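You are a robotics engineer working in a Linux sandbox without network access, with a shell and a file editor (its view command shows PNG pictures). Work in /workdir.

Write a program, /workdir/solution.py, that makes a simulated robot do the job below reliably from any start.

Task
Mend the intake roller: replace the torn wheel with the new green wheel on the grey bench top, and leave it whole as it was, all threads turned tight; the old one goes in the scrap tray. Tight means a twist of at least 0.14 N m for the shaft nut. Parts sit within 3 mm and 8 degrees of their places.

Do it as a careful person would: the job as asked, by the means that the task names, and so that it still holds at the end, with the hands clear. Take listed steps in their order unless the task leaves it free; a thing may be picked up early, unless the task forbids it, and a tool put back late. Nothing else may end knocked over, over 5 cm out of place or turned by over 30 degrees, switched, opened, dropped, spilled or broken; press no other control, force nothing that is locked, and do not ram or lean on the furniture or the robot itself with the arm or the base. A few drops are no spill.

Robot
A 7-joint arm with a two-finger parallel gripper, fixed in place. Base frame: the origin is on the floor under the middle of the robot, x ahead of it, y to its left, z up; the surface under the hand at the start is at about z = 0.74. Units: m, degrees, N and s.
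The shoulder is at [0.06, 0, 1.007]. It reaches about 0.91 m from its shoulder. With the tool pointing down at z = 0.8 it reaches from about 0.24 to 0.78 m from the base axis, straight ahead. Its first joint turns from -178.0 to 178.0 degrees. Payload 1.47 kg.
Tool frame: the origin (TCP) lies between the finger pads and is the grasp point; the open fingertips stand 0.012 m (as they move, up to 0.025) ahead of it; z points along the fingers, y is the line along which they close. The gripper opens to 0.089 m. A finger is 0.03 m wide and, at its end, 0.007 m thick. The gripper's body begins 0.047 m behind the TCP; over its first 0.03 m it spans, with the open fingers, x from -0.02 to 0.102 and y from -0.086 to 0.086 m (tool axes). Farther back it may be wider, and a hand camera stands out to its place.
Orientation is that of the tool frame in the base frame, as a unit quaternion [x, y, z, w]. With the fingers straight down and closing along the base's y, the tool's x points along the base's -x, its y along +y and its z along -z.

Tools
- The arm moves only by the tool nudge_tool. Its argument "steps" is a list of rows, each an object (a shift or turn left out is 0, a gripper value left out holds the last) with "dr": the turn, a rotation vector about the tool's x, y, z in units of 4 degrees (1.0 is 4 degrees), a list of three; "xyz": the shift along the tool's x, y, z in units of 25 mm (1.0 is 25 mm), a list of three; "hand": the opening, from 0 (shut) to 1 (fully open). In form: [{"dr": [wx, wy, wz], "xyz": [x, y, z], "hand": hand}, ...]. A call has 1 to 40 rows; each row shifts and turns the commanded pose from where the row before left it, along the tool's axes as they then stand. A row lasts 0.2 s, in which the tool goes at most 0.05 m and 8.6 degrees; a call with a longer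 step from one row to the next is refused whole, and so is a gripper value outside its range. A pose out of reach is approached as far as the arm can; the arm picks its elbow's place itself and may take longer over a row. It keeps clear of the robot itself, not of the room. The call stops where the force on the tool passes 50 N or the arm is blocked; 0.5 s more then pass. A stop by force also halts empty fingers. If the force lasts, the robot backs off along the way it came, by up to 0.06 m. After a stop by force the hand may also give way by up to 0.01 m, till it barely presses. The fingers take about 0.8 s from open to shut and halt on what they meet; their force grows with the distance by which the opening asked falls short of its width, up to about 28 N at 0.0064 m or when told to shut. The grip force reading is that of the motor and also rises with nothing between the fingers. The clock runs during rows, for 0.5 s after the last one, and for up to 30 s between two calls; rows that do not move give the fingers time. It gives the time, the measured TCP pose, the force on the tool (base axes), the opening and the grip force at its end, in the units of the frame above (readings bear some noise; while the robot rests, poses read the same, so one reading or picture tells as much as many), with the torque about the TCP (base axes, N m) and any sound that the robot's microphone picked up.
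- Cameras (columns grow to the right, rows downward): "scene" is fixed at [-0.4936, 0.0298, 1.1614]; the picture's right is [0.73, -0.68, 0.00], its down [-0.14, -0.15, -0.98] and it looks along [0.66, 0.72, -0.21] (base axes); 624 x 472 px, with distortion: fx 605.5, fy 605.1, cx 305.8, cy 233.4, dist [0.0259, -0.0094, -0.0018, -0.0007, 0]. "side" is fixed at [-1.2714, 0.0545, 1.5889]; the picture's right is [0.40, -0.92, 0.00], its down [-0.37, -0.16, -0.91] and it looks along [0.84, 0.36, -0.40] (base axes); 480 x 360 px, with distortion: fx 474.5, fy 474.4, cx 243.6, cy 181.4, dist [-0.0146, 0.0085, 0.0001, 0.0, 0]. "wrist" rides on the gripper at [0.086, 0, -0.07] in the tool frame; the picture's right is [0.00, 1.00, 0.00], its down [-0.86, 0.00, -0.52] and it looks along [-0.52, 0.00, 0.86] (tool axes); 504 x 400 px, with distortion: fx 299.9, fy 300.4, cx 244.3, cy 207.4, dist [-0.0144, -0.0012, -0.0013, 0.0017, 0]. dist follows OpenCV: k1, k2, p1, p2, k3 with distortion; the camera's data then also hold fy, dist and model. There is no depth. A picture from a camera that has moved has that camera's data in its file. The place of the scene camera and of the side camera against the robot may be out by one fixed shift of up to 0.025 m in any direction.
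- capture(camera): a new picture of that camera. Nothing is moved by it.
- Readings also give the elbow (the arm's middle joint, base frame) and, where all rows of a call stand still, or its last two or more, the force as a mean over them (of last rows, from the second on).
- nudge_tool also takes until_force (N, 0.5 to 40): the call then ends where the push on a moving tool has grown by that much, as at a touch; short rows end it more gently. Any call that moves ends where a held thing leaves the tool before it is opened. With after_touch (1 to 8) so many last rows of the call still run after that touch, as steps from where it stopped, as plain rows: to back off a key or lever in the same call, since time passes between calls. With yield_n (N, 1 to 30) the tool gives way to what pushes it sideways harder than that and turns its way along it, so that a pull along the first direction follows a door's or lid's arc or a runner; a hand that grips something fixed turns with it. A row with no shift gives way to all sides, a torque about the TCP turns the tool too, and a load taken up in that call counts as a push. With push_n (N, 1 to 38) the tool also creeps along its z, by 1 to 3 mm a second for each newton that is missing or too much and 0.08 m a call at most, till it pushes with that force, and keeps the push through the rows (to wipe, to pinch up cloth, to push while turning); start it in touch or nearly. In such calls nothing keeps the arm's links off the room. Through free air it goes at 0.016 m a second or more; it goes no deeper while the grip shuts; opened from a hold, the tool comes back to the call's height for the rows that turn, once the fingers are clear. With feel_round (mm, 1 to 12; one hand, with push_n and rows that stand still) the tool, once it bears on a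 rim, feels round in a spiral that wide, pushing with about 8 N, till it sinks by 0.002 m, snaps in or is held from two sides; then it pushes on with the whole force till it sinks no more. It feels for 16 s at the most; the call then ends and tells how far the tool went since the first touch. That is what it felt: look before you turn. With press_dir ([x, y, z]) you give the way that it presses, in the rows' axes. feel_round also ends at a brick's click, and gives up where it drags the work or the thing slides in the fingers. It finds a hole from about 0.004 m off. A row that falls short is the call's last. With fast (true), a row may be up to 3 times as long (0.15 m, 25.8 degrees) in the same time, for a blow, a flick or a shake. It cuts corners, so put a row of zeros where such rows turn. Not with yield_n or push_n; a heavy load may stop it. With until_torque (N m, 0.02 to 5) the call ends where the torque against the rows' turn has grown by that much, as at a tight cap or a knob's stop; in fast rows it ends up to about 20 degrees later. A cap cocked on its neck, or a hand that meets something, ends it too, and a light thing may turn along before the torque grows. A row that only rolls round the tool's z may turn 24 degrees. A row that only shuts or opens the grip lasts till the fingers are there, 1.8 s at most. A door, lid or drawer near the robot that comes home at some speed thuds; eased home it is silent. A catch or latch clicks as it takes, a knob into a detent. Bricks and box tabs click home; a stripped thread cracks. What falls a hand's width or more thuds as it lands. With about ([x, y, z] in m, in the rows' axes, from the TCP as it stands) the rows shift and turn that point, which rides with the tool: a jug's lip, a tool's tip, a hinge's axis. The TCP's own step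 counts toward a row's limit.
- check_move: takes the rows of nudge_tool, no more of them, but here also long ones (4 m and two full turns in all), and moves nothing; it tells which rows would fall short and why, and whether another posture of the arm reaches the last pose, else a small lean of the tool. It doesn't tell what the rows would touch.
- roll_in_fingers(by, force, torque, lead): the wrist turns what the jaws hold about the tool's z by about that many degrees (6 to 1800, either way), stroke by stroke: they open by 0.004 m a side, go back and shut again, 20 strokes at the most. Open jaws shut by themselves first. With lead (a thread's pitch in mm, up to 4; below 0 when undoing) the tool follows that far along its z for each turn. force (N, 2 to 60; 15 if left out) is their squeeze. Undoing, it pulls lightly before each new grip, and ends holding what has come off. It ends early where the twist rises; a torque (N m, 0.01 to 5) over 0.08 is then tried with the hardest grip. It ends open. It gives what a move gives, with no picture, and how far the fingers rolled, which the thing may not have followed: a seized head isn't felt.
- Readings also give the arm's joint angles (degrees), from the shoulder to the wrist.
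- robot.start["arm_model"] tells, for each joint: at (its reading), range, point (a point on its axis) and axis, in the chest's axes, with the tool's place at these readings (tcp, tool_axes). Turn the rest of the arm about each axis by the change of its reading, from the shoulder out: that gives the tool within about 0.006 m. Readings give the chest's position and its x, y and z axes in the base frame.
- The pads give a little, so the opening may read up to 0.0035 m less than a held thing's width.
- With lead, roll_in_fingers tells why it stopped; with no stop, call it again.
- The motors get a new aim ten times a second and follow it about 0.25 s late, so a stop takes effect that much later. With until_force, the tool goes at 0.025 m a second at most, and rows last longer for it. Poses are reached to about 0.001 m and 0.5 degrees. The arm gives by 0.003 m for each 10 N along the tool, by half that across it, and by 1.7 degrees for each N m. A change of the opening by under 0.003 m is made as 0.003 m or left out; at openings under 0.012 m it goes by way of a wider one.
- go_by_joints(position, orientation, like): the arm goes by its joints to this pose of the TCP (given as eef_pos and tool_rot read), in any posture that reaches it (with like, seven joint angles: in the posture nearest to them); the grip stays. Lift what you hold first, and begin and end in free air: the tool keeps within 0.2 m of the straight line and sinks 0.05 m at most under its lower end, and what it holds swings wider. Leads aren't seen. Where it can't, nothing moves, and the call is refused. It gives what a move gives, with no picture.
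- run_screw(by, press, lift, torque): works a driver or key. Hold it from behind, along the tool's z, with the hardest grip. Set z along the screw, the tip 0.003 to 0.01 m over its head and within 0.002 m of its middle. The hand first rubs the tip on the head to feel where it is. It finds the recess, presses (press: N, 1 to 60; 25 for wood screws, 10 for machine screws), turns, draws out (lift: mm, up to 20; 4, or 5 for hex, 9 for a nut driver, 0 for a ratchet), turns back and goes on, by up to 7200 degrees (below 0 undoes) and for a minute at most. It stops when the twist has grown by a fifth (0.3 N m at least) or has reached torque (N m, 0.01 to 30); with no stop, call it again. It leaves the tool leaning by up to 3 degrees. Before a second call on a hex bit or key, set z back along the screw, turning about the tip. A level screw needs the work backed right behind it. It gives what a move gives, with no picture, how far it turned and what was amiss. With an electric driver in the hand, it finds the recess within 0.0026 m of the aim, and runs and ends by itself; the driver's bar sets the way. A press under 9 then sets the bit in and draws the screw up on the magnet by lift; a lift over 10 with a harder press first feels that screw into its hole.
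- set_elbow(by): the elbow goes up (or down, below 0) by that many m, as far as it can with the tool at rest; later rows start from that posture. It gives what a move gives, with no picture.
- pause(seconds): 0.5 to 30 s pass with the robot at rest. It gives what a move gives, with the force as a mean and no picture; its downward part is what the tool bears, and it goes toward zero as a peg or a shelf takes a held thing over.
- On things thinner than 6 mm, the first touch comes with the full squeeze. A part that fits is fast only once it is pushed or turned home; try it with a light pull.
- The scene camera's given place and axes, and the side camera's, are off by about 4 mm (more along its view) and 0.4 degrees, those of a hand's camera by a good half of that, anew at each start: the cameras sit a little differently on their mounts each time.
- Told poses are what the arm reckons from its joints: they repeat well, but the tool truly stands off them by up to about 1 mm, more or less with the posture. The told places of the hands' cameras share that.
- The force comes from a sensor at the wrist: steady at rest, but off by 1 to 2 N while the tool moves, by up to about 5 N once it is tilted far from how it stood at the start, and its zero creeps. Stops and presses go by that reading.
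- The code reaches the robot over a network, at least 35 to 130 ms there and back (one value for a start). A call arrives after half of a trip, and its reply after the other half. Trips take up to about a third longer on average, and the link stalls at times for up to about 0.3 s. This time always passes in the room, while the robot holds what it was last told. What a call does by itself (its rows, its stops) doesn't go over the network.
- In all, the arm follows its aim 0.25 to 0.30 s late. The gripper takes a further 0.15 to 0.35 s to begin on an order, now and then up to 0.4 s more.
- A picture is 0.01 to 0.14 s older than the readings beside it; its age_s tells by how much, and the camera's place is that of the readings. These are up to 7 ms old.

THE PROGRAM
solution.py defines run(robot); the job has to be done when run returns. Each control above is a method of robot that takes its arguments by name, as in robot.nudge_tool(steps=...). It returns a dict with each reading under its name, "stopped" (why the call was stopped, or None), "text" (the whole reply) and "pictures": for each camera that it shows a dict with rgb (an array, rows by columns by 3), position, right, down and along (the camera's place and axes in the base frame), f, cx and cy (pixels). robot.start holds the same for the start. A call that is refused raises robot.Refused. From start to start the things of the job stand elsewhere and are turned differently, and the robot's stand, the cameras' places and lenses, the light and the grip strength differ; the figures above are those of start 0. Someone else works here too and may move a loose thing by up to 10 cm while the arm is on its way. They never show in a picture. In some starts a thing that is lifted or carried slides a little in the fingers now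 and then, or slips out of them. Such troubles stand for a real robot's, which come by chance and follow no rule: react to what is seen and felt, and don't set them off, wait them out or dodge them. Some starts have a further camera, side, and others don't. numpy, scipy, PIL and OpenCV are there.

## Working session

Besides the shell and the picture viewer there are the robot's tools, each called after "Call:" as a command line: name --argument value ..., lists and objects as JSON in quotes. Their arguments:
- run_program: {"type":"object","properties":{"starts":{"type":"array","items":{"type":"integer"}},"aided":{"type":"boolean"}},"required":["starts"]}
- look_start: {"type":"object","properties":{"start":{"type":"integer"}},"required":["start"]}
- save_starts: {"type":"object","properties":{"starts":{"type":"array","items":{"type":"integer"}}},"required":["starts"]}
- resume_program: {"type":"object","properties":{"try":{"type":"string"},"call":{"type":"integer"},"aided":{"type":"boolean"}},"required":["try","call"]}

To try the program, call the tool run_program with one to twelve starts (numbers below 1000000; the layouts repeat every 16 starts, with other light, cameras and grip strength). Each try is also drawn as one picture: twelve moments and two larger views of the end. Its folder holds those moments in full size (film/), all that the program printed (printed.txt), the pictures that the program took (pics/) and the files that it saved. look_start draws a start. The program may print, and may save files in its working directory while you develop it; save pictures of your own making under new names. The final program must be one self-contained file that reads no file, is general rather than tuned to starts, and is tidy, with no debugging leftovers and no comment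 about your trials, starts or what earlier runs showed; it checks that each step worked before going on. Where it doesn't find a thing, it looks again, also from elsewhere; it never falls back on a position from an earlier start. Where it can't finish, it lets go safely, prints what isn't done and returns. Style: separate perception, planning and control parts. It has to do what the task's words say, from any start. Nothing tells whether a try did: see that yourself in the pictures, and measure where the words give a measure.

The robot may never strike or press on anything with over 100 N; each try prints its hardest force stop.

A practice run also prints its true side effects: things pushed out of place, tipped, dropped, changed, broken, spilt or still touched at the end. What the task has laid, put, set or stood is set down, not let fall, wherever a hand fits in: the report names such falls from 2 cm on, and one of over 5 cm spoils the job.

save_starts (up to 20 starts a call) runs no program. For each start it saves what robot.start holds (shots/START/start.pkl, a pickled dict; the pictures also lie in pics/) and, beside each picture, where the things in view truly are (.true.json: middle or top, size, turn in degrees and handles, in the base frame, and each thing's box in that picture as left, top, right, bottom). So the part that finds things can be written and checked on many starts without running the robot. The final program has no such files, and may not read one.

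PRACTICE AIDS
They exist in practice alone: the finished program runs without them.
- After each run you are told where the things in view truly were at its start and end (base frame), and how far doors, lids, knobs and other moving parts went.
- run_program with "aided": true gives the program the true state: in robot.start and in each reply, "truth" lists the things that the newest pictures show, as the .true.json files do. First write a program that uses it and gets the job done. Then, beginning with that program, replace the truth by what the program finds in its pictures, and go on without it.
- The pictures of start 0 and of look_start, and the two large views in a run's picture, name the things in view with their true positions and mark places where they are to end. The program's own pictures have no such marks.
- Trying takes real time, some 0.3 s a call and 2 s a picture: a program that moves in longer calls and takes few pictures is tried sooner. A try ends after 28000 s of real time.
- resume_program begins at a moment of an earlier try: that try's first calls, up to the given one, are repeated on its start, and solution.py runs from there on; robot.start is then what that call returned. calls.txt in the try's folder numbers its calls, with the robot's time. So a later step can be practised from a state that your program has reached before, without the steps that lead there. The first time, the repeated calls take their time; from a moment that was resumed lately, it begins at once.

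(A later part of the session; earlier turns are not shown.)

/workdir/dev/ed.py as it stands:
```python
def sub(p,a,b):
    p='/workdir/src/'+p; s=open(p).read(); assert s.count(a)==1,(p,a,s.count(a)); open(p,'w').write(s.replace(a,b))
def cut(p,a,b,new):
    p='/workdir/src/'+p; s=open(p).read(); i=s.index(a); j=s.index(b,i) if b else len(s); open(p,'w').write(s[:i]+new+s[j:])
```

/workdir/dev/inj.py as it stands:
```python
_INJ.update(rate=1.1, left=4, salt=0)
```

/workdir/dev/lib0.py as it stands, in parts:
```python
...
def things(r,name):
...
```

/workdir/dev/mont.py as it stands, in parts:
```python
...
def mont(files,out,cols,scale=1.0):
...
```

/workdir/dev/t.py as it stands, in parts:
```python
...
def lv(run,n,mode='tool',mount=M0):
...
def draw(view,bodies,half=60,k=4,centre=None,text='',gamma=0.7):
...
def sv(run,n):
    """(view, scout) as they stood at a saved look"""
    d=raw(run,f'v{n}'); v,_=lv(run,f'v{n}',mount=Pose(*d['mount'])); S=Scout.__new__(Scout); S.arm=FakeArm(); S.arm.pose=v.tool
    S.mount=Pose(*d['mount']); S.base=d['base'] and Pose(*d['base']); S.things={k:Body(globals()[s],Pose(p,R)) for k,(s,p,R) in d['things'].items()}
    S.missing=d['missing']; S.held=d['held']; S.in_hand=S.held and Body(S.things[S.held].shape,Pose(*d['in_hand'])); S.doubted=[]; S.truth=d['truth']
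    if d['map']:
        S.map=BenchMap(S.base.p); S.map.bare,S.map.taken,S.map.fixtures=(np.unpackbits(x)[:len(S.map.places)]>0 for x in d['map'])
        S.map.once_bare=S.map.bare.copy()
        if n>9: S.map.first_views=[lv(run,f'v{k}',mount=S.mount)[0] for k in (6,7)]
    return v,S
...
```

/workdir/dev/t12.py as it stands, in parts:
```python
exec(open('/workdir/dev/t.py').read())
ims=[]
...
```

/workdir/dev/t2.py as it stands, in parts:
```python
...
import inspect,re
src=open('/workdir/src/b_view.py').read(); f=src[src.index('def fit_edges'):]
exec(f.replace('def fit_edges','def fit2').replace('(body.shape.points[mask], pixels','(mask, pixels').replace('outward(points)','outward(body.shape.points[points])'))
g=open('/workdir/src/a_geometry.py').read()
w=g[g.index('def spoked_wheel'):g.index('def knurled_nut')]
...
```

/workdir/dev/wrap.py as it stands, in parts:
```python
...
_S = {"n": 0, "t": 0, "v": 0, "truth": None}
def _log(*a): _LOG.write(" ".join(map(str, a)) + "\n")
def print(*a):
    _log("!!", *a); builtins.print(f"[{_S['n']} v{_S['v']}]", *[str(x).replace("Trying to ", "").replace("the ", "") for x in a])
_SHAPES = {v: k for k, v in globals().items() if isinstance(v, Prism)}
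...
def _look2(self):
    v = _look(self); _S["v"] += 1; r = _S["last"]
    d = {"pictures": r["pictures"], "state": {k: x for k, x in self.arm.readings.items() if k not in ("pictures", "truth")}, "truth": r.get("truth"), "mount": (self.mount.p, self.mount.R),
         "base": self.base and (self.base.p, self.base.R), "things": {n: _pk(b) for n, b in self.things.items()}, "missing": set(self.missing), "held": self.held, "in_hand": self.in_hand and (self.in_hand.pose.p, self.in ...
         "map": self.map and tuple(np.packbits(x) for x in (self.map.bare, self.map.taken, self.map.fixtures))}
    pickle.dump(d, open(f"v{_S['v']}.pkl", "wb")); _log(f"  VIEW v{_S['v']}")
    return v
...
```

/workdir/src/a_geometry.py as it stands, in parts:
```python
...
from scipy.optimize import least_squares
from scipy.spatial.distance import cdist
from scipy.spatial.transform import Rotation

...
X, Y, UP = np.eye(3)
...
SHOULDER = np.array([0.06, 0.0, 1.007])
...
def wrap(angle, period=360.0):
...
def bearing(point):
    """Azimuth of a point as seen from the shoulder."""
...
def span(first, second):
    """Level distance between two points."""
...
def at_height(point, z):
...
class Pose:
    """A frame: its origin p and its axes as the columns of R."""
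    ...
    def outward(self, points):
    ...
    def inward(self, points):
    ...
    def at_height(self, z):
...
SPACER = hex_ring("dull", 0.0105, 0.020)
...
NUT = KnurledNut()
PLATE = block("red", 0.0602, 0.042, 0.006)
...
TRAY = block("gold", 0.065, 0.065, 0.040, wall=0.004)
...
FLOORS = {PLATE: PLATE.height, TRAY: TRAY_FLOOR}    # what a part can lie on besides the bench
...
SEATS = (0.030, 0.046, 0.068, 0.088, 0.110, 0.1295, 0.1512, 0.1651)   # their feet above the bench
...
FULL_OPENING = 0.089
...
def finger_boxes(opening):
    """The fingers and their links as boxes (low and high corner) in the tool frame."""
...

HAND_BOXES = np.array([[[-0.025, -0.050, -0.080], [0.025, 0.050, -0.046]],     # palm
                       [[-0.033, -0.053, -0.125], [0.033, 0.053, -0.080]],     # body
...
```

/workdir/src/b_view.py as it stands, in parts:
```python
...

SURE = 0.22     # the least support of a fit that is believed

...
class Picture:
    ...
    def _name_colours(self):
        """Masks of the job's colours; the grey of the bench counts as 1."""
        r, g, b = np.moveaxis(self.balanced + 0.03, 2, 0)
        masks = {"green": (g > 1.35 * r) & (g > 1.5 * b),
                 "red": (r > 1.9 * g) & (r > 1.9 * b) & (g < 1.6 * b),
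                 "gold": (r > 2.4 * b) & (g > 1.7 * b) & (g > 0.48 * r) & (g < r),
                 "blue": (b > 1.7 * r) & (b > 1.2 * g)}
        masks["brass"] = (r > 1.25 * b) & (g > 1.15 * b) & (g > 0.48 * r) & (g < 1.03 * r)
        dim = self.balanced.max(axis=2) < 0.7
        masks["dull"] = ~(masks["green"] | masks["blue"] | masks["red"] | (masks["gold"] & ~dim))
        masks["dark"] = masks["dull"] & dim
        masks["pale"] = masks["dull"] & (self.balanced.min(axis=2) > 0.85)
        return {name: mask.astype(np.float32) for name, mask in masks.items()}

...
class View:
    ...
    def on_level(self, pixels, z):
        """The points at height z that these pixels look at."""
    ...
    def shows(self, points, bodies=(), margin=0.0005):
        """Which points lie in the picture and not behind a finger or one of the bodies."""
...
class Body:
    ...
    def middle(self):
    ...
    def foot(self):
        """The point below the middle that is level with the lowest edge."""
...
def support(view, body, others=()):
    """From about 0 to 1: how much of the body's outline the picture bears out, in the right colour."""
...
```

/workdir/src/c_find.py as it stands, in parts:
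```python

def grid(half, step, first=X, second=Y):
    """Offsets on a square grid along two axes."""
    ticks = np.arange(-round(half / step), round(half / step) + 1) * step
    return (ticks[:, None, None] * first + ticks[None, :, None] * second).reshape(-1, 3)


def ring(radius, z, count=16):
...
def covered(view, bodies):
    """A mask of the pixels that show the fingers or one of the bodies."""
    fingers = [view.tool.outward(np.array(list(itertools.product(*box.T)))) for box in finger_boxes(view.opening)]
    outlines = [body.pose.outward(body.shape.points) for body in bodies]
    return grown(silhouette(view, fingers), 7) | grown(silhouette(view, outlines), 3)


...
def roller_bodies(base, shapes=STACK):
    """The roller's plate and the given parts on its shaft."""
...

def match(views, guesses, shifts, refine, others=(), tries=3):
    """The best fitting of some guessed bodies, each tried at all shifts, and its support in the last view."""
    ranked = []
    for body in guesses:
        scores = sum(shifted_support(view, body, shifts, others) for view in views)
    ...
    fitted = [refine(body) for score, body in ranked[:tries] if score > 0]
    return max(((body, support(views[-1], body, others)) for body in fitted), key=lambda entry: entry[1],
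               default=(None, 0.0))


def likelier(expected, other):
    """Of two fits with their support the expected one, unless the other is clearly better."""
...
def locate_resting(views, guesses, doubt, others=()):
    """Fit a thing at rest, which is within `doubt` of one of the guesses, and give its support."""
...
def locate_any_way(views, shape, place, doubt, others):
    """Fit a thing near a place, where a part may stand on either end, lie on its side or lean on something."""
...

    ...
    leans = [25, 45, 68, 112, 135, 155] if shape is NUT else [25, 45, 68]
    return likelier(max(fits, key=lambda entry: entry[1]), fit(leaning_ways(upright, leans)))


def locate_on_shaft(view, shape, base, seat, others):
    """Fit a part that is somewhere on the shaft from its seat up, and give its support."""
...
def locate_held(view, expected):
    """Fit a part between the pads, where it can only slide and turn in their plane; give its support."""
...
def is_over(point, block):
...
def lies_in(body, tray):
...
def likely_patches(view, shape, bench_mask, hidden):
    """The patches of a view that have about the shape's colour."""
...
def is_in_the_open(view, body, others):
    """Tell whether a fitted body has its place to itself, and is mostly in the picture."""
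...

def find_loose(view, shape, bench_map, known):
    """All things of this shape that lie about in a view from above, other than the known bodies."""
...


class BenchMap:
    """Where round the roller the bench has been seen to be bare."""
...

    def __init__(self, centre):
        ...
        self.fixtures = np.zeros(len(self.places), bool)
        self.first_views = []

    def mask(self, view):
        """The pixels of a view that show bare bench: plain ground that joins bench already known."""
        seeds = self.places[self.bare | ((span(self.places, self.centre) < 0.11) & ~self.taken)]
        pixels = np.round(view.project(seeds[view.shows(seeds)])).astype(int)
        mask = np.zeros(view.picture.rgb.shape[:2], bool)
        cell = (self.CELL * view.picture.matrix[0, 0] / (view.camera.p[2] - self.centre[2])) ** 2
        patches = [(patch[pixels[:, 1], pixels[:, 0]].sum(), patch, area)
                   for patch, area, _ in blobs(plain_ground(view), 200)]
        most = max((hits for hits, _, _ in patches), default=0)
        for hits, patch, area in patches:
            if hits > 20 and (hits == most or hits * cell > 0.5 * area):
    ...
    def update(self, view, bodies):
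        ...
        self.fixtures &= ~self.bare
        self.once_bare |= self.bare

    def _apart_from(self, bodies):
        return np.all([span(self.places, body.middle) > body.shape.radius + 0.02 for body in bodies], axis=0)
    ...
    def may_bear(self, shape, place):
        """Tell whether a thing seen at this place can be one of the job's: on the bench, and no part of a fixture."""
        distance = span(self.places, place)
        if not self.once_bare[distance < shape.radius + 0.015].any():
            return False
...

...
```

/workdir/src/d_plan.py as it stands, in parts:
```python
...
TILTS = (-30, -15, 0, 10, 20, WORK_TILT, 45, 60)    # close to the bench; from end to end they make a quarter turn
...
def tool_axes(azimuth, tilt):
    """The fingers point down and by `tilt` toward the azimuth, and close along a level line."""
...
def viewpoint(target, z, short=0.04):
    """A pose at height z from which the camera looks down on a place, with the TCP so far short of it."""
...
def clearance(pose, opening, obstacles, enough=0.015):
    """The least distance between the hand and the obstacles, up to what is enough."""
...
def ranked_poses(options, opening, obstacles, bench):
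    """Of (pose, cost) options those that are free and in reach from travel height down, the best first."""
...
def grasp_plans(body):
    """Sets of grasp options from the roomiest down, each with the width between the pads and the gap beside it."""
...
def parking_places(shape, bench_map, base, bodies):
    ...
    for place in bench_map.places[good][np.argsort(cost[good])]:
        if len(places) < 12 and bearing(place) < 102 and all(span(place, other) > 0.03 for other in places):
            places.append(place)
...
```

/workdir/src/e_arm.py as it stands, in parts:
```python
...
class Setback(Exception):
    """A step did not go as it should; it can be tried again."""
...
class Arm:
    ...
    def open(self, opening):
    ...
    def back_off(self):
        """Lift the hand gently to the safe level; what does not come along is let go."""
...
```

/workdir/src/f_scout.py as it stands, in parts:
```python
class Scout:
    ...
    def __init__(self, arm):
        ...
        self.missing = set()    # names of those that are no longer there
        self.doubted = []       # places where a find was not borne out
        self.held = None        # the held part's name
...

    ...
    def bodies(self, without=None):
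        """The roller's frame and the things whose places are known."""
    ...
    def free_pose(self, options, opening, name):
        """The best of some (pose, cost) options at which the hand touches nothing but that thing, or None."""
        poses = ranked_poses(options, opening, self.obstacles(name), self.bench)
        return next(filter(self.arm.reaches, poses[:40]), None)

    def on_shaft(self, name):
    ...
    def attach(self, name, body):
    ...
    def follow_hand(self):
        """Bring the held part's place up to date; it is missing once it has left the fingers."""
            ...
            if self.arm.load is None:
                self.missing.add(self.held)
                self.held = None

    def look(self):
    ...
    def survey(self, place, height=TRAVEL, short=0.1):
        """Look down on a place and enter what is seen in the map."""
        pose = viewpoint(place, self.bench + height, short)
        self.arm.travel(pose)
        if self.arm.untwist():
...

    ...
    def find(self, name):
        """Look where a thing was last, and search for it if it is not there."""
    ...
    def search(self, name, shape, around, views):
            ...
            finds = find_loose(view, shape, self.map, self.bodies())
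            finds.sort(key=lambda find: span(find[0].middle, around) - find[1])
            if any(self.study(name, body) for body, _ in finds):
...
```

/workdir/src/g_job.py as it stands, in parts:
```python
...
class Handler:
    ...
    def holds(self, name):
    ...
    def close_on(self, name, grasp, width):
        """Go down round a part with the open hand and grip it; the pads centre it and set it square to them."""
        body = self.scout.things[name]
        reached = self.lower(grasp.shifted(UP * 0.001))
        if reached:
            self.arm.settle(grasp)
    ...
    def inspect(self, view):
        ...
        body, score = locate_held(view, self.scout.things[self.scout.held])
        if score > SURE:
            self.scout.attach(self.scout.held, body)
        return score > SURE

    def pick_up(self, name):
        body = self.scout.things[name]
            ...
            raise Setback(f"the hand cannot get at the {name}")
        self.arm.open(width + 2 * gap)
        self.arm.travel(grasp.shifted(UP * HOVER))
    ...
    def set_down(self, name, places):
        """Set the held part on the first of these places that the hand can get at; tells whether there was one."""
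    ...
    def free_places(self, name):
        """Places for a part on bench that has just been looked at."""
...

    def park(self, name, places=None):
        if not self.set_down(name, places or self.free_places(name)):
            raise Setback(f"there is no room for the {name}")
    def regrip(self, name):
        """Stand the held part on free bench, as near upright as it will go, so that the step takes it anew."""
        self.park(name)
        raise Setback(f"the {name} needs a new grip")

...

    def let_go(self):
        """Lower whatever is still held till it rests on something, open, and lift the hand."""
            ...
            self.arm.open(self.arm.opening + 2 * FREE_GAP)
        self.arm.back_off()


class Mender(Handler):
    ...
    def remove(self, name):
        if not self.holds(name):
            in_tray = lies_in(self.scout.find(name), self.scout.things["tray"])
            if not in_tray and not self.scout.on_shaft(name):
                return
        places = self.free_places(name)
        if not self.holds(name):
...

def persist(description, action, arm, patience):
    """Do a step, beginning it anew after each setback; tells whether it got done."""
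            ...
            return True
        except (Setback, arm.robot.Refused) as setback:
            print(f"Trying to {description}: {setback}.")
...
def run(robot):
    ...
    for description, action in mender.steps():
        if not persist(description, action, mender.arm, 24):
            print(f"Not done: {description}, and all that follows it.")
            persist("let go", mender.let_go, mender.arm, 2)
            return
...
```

View /workdir/dev/z.png

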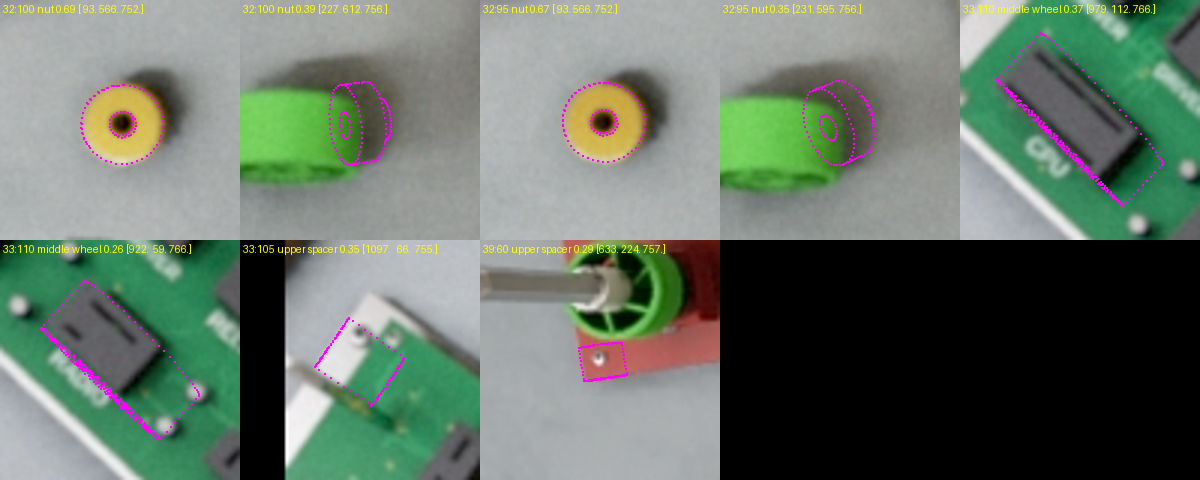

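```bash
cd /workdir/dev; cp -r ../src src_017; cat > e7.py <<'E'
from ed import *
# colours
sub('b_view.py','''        masks["brass"] = (r > 1.25 * b) & (g > 1.15 * b) & (g > 0.48 * r) & (g < 1.03 * r)
''','''        masks["brass"] = masks["gold"] | ((r > 1.25 * b) & (g > 1.15 * b) & (g > 0.48 * r) & (g < 1.03 * r) & (r > 1))
''')
sub('b_view.py','SURE = 0.22 ','SURE = 0.25 ')
sub('a_geometry.py','from scipy.spatial.distance import cdist\n','from scipy.spatial import ConvexHull\nfrom scipy.spatial.distance import cdist\n')
sub('a_geometry.py','''HAND_BOXES = np.array''','''def box_corners(box):
    return np.array(list(itertools.product(*box.T)))


HAND_BOXES = np.array''')
s=open('/workdir/src/a_geometry.py').read()
open('/workdir/src/a_geometry.py','w').write(s.rstrip('\n')+'''
HAND_CORNERS = np.concatenate([box_corners(box) for box in (*finger_boxes(FULL_OPENING), *HAND_BOXES)])
''')
sub('c_find.py','view.tool.outward(np.array(list(itertools.product(*box.T))))','view.tool.outward(box_corners(box))')
# E: resting places
cut('c_find.py','def find_loose(','class BenchMap:','''def resting_places(view, pixel, shape, bench_map, known):
    """Where a thing seen at a pixel may have its foot: on the bench, the plate or the tray, or on a part."""
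    def place_at(height):
        return at_height(view.on_level(pixel, height + 0.7 * shape.height)[0], height)

    bench = bench_map.centre[2]
    floors = [(body, place_at(bench + FLOORS[body.shape])) for body in known if body.shape in FLOORS]
    places = [place for body, place in floors if is_over(place, body)]
    if not places and bench_map.may_bear(shape, place_at(bench)):
        places.append(place_at(bench))
    for body in known:
        place = place_at(2 * body.middle[2] - body.foot[2])
        is_low = PLATE.height + 0.001 < place[2] - bench < TRAY.height - 0.001
        if places and is_low and span(place, body.middle) < 0.8 * (body.shape.radius + shape.radius):
            places.append(place)
    return places


def find_loose(view, shape, bench_map, known):
    """All things of this shape that lie about in a view from above, other than the known bodies."""
    hidden = covered(view, [body for body in known if body.shape.colour in LOOK_ALIKE[shape.colour]
                            or body.foot[2] > bench_map.centre[2] + 0.01])
    found = []
    for _, area, centre in likely_patches(view, shape, bench_map.mask(view), hidden):
        places = resting_places(view, centre, shape, bench_map, known)
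        if not places or any(span(places[0], body.middle) < shape.radius for body, _ in found):
            continue
        pixel = view.camera.inward(places[0])[2] / view.picture.matrix[0, 0]
        if 0.22 < area * pixel ** 2 / (np.pi * shape.radius ** 2) < (4.0 if shape is SPACER else 2.5):
            body, score = best_fit(locate_any_way([view], shape, place, max(0.012, 0.5 * shape.radius), known)
                                   for place in places)
            if score > SURE and is_in_the_open(view, body, known):
                found.append((body, score))
    return found


''')
sub('c_find.py','''def grid(half''','''LOOK_ALIKE = {"green": ["green"], "blue": ["blue"], "gold": ["brass"], "brass": ["gold"],
              "dark": ["dark", "dull"], "dull": ["dark", "dull"]}


def grid(half''')
sub('c_find.py','''def match(views''','''def best_fit(fits):
    """Of some (body, support) pairs, the one with the most support."""
    return max(fits, key=lambda entry: entry[1], default=(None, 0.0))


def match(views''')
sub('c_find.py','''    return max(((body, support(views[-1], body, others)) for body in fitted), key=lambda entry: entry[1],
               default=(None, 0.0))
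''','''    return best_fit((body, support(views[-1], body, others)) for body in fitted)
''')
sub('c_find.py','likelier(max(fits, key=lambda entry: entry[1]), fit','likelier(best_fit(fits), fit')
# A: walls
sub('c_find.py','''        self.first_views = []

''','''        self.first_views = []
        self._bound_open_space()

    def _bound_open_space(self):
        """No wall can stand between the robot, the roller and the bench that has been seen."""
        ground = np.concatenate([self.places[self.once_bare], ring(0.3, 0), self.centre + ring(0.32, 0)])
        self.bounds = ConvexHull(ground[:, :2]).equations

    def is_clear_of_walls(self, pose):
        return (pose.outward(HAND_CORNERS)[:, :2] @ self.bounds[:, :2].T + self.bounds[:, 2]).max() < 0

''')
sub('c_find.py','''        self.once_bare |= self.bare
''','''        self.once_bare |= self.bare
        self._bound_open_space()
''')
sub('c_find.py','''        if not self.once_bare[distance < shape.radius + 0.015].any():''','''        if span(place, SHOULDER) > 0.88 or not self.once_bare[distance < shape.radius + 0.015].any():''')
sub('f_scout.py','''        poses = ranked_poses(options, opening, self.obstacles(name), self.bench)
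''','''        options = [option for option in options if self.map.is_clear_of_walls(option[0])]
        poses = ranked_poses(options, opening, self.obstacles(name), self.bench)
''')
sub('f_scout.py','''        """Look down on a place and enter what is seen in the map."""
        pose = viewpoint(place, self.bench + height, short)
''','''        """Look down on a place, from as near as is safe, and enter what is seen in the map."""
        obstacles = self.obstacles(self.held)
        for target in np.linspace(place, self.base.p, 20):
            pose = viewpoint(target, self.bench + height, short)
            if self.map.is_clear_of_walls(pose) and clearance(pose, self.arm.opening, obstacles) > 0.005:
                break
''')
sub('f_scout.py','span(find[0].middle, around) - find[1])','0.3 * span(find[0].middle, around) - find[1])')
# B
sub('g_job.py','''    def let_go(self):''','''    def recover(self):
        """After a setback: note where a part was lost, if one was, and get the hand clear."""
        self.scout.follow_hand()
        self.arm.back_off()

    def let_go(self):''')
sub('g_job.py','def persist(description, action, arm, patience):','def persist(description, action, handler, patience):')
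sub('g_job.py','                arm.back_off()\n            action','                handler.recover()\n            action')
sub('g_job.py','(Setback, arm.robot.Refused)','(Setback, handler.arm.robot.Refused)')
sub('g_job.py','action, mender.arm, 24)','action, mender, 24)')
sub('g_job.py','mender.let_go, mender.arm, 2)','mender.let_go, mender, 2)')
# C
sub('d_plan.py','len(places) < 12 and','len(places) < 40 and')
s=open('/workdir/src/d_plan.py').read()
open('/workdir/src/d_plan.py','w').write(s.rstrip('\n')+'''


def leaves_room_to_turn(place, obstacles, bench):
    """Tell whether the hand can lean from end to end at a place, as it must to turn a part over."""
    options = [(Pose(place + UP * 0.025, tool_axes(bearing(place), tilt)), 0) for tilt in (TILTS[0] - 3, TILTS[-1])]
    return len(ranked_poses(options, FULL_OPENING, obstacles, bench)) == len(options)
''')
sub('g_job.py','''    def park(self, name, places=None):
        if not self.set_down(name, places or self.free_places(name)):''','''    def park(self, name, places):
        if not self.set_down(name, places):''')
sub('g_job.py','''        self.park(name)
''','''        places, obstacles = self.free_places(name), self.scout.obstacles(name)
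        self.park(name, sorted(places, key=lambda place: not leaves_room_to_turn(place, obstacles, self.scout.bench)))
''')
# D, E
sub('g_job.py','''            in_tray = lies_in(self.scout.find(name), self.scout.things["tray"])
            if not in_tray and not self.scout.on_shaft(name):
                return
''','''            body = self.scout.find(name)
            if not lies_in(body, self.scout.things["tray"]) and body.foot[2] < self.scout.bench + 0.01:
                return
''')
E
python e7.py; grep -n "def scrap" -A10 ../src/g_job.py; cd ..; cat runs/016_start37/printed.txt | head -20; ls runs/016_start37 | grep -v pkl
```

```text
197:    def scrap(self, name):
198-        tray = self.scout.find("tray")
199-        if not self.holds(name):
200-            if lies_in(self.scout.find(name), tray):
201-                return
202-            self.take(name)
203-        if not self.sits_at(20, 30) or not self.set_down(name, [tray.pose.p + UP * TRAY_FLOOR]):
204-            self.regrip(name)
205-
206-    def bring_to_roller(self, name, tilt, within):
207-        """Carry the held part to the roller and see that it sits in the fingers as it must."""
[137 v14] INJECT collar [265.  471.7 970.3]
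[140 v14] take off collar: part has left fingers.
[164 v18] INJECT top wheel [476.3 450.1 920.7]
[167 v18] take off top wheel: part has left fingers.
[186 v20] INJECT top wheel [400.6 261.8 870.5]
[189 v20] take off top wheel: part has left fingers.
[249 v28] INJECT middle wheel [626.6 225.8 817.7]
[252 v28] lay torn wheel in scrap tray: part has left fingers.
[276 v33] lay torn wheel in scrap tray: middle wheel is no longer as it was.
[529 v62] The roller is mended.
calls.txt
film
film.png
log.txt
pics
printed.txt
solution.py
```

```bash
cd /workdir/dev; cat > e7.py <<'E'
from ed import *
sub('c_find.py','''    hidden = covered(view, [body for body in known if body.shape.colour in LOOK_ALIKE[shape.colour]
                            or body.foot[2] > bench_map.centre[2] + 0.01])''','''    hidden = covered(view, [body for body in known if body.shape.colour in LOOK_ALIKE[shape.colour]
                            or (span(body.middle, bench_map.centre) < 0.01 and body.shape is not PLATE)])''')
sub('f_scout.py','''        self.doubted = [] ''','''        self.fallen = set()     # and of those that have slipped from the fingers
        self.doubted = [] ''')
sub('f_scout.py','''                self.missing.add(self.held)
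''','''                self.missing.add(self.held)
                self.fallen.add(self.held)
''')
cut('g_job.py','    def pick_up(self, name):','        self.arm.open(width + 2 * gap)','''    def plan_grasp(self, name):
        """The pose for taking a loose part, the width between the pads and the gap beside it; or None."""
        for options, width, gap in grasp_plans(self.scout.things[name]):
            grasp = self.scout.free_pose(options, width + 2 * gap, name)
            if grasp:
                return grasp, width, gap
        return None

    def pick_up(self, name):
        body, plan = self.scout.things[name], self.plan_grasp(name)
        if not plan:
            self.scout.missing.add(name)
            raise Setback(f"the hand cannot get at the {name}")
        grasp, width, gap = plan
''')
sub('g_job.py','''        body = self.scout.things[name]
        reached =''','''        body = self.scout.things[name]
        self.scout.fallen.discard(name)
        reached =''')
sub('g_job.py','''        tray = self.scout.find("tray")
        if not self.holds(name):
            if lies_in(self.scout.find(name), tray):
''','''        """Lay the torn wheel in the tray; if it has fallen in, lay it anew where the hand can get at it."""
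        tray = self.scout.find("tray")
        if not self.holds(name):
            if lies_in(self.scout.find(name), tray) and not (name in self.scout.fallen and self.plan_grasp(name)):
''')
E
python e7.py
python - <<'E'
p='/workdir/dev/wrap.py'; s=open(p).read()
s=s.replace('''    _log("!!", *a); builtins.print(f"[{_S['n']} v{_S['v']}]", *[str(x).replace("Trying to ", "").replace("the ", "") for x in a])''',
'''    _log("!!", *a); _S["p"] = _S.get("p", 0) + 1
    if _S["p"] < 15 or not str(a[0]).startswith("Trying"): builtins.print(f"[{_S['n']} v{_S['v']}]", *[(str(x).split(": ", 1)[1] if str(x).startswith("Trying") else str(x)).replace("the ", "") for x in a])''')
s=s.replace("(self.map.bare, self.map.taken, self.map.fixtures)","(self.map.bare, self.map.taken, self.map.fixtures, self.map.once_bare)")
open(p,'w').write(s)
p='/workdir/dev/t.py'; s=open(p).read()
s=s.replace("for x in d['map'])\n        S.map.once_bare=S.map.bare.copy()","for x in d['map'][:3])\n        S.map.once_bare=np.unpackbits(d['map'][3 if len(d['map'])>3 else 0])[:len(S.map.places)]>0; S.map._bound_open_space()").replace("S.doubted=[];","S.doubted=[]; S.fallen=set();")
open(p,'w').write(s)
E
cd ..; cat > dev/t13.py <<'E'
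# support of the known bodies in the saved views of clean runs
exec(open('/workdir/dev/t.py').read())
from multiprocessing import Pool
import collections
def job(a):
    run,n=a; v,S=sv(run,n); out=[]
    if S.base is None: return out
    if S.held: out.append(('held '+S.held,locate_held(v,S.things[S.held] if S.follow_hand() else S.things[S.held])[1],run,n))
    if 'tray' in S.things and v.shows(S.things['tray'].middle[None]).all(): out.append(('tray',support(v,S.things['tray'],S.bodies('tray')),run,n))
    return out
jobs=[(os.path.basename(r),n) for r in sorted(glob.glob('/workdir/runs/013*')) for n in range(8,min(48,len(glob.glob(r+'/v*.pkl'))))]
R=collections.defaultdict(list)
for k,*r in sum(Pool(2).map(job,jobs,4),[]): R[k].append(r)
for k,L in R.items():
    L.sort(); print(k,len(L),np.percentile([l[0] for l in L],[0,10,50,100]),[(round(a,2),b[-2:],c) for a,b,c in L[:4]])
for r in sorted(glob.glob('/workdir/runs/01[36]*')):
    r=os.path.basename(r); _,S=sv(r,6); B=roller_bodies(S.base)
    print(r,np.array([[support(lv(r,f'v{n}',mount=S.mount)[0],b,B) for n in (2,3,4,5)] for b in (B[0],B[-1])]).ravel())
E
export OMP_NUM_THREADS=1; time python dev/t13.py
```

```text
tray 108 [0.   0.17 0.41 0.72] [(0.0, '31', 37), (0.02, '30', 26), (0.05, '29', 29), (0.08, '29', 20)]
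held collar 14 [0.62 0.64 0.66 0.67] [(0.62, '19', 14), (0.64, '25', 39), (0.64, '31', 14), (0.65, '25', 14)]
held top wheel 13 [0.55 0.58 0.59 0.61] [(0.55, '24', 43), (0.57, '25', 33), (0.58, '26', 36), (0.58, '29', 33)]
held upper spacer 29 [0.12 0.14 0.44 0.54] [(0.12, '19', 47), (0.13, '19', 45), (0.14, '19', 43), (0.14, '19', 39)]
held middle wheel 8 [0.42 0.44 0.47 0.5 ] [(0.42, '18', 36), (0.45, '30', 23), (0.46, '26', 23), (0.47, '19', 23)]
held new wheel 10 [0.53 0.54 0.59 0.6 ] [(0.53, '24', 32), (0.54, '24', 33), (0.55, '24', 37), (0.58, '29', 27)]
held nut 12 [0.24 0.34 0.42 0.52] [(0.24, '29', 39), (0.34, '25', 42), (0.35, '26', 42), (0.38, '30', 39)]
013_start18 [0.71 0.79 0.79 0.68 0.41 0.51 0.49 0.5 ]
013_start19 [0.71 0.75 0.65 0.65 0.48 0.47 0.53 0.49]Traceback (most recent call last):
  File "/workdir/dev/t13.py", line 17, in <module>
    r=os.path.basename(r); _,S=sv(r,6); B=roller_bodies(S.base)
                                          ~~~~~~~~~~~~~^^^^^^^^
  File "<string>", line 631, in roller_bodies
  File "<string>", line 626, in stack_body
AttributeError: 'NoneType' object has no attribute 'shifted'

real	2m47.076s
user	4m42.729s
sys	0m11.043s
```

```bash
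cd /workdir; export OMP_NUM_THREADS=1; cat > dev/t14.py <<'E'
exec(open('/workdir/dev/t.py').read())
import re
ims=[]
v,S=sv('013_start29',39); S.follow_hand(); b,s=locate_held(v,S.things['nut']); ims.append(draw(v,[b],60,3,text=f'{s:.2f}'))
v,S=sv('013_start25',42); S.follow_hand(); b,s=locate_held(v,S.things['nut']); ims.append(draw(v,[b],60,3,text=f'{s:.2f}'))
mont(ims,'/workdir/dev/z.png',3)
# tray and nut-on-shaft scores at the views where they were confirmed
for r in sorted(glob.glob('/workdir/runs/01[36]*')):
    n=0; out=[]; o2=[]
    for l in open(r+'/log.txt'):
        if 'VIEW v' in l: n=int(l.split('v')[1])
        if 'rest TRAY' in l and len(out)<4:
            v,S=sv(os.path.basename(r),n); out.append(locate_resting([v],[S.things['tray']],0.008,S.bodies('tray'))[1])
        if 'on_s NUT' in l:
            v,S=sv(os.path.basename(r),n); o2.append(locate_on_shaft(v,NUT,S.base,SEATS[-1],S.bodies('nut'))[1])
    print(r[-11:],np.array(out),np.array(o2))
E
python dev/t14.py
```

```text
Traceback (most recent call last):
  File "/workdir/dev/t14.py", line 13, in <module>
    v,S=sv(os.path.basename(r),n); out.append(locate_resting([v],[S.things['tray']],0.008,S.bodies('tray'))[1])
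                                                                  ~~~~~~~~^^^^^^^^
KeyError: 'tray'
```

View /workdir/dev/z.png

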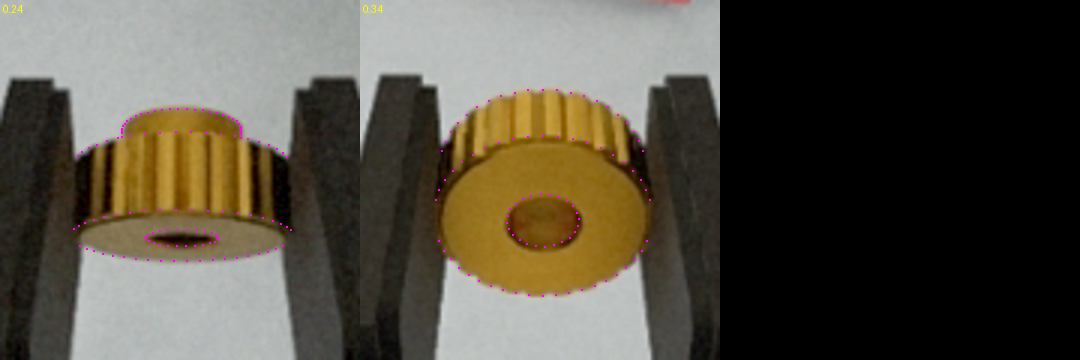

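```bash
cd /workdir/dev; export OMP_NUM_THREADS=1; cat > e7.py <<'E'
from ed import *
sub('b_view.py','''SURE = 0.25     # the least support of a fit that is believed
''','''SURE = 0.25         # the least support of a fit that is believed
SURE_HELD = 0.19    # and of a part that the fingers are known to hold
''')
sub('g_job.py','''        if score > SURE:
            self.scout.attach(self.scout.held, body)
        return score > SURE
''','''        if score > SURE_HELD:
            self.scout.attach(self.scout.held, body)
        return score > SURE_HELD
''')
E
python e7.py; cd ..; sed -i "s/v,S=sv(os.path.basename(r),n); out.append(locate_resting(\[v\],\[S.things\['tray'\]\],0.008,S.bodies('tray'))\[1\])/v,S=sv(os.path.basename(r),n); out+=[locate_resting([v],[S.things['tray']],0.008,S.bodies('tray'))[1]] if 'tray' in S.things else []/" dev/t14.py; python dev/t14.py; sh dev/mk.sh dev dev/inj.py
```

```text
013_start18 [0.74 0.76 0.76] [0.57]
013_start19 [0.72 0.74] []
013_start24 [0.67 0.75 0.68] [0.61]
013_start25 [0.71 0.76 0.7 ] [0.58]
013_start26 [0.73 0.74 0.72] [0.58]
013_start29 [0.69 0.73 0.69] [0.59]
013_start30 [0.71 0.73 0.71] [0.58]
013_start31 [0.69 0.77] []
016_start32 [0.69 0.78] []
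016_start33 [0.67 0.76] []
016_start34 [0.73 0.76 0.76 0.74] [0.57]
016_start35 [0.72 0.71 0.72 0.72] []
016_start36 [0.68 0.67 0.67 0.67] []
016_start37 [0.69 0.76 0.68 0.69] [0.61]
016_start38 [0.69 0.65 0.64] [0.6]
016_start39 [0.67 0.74] []
1963 solution.py
```

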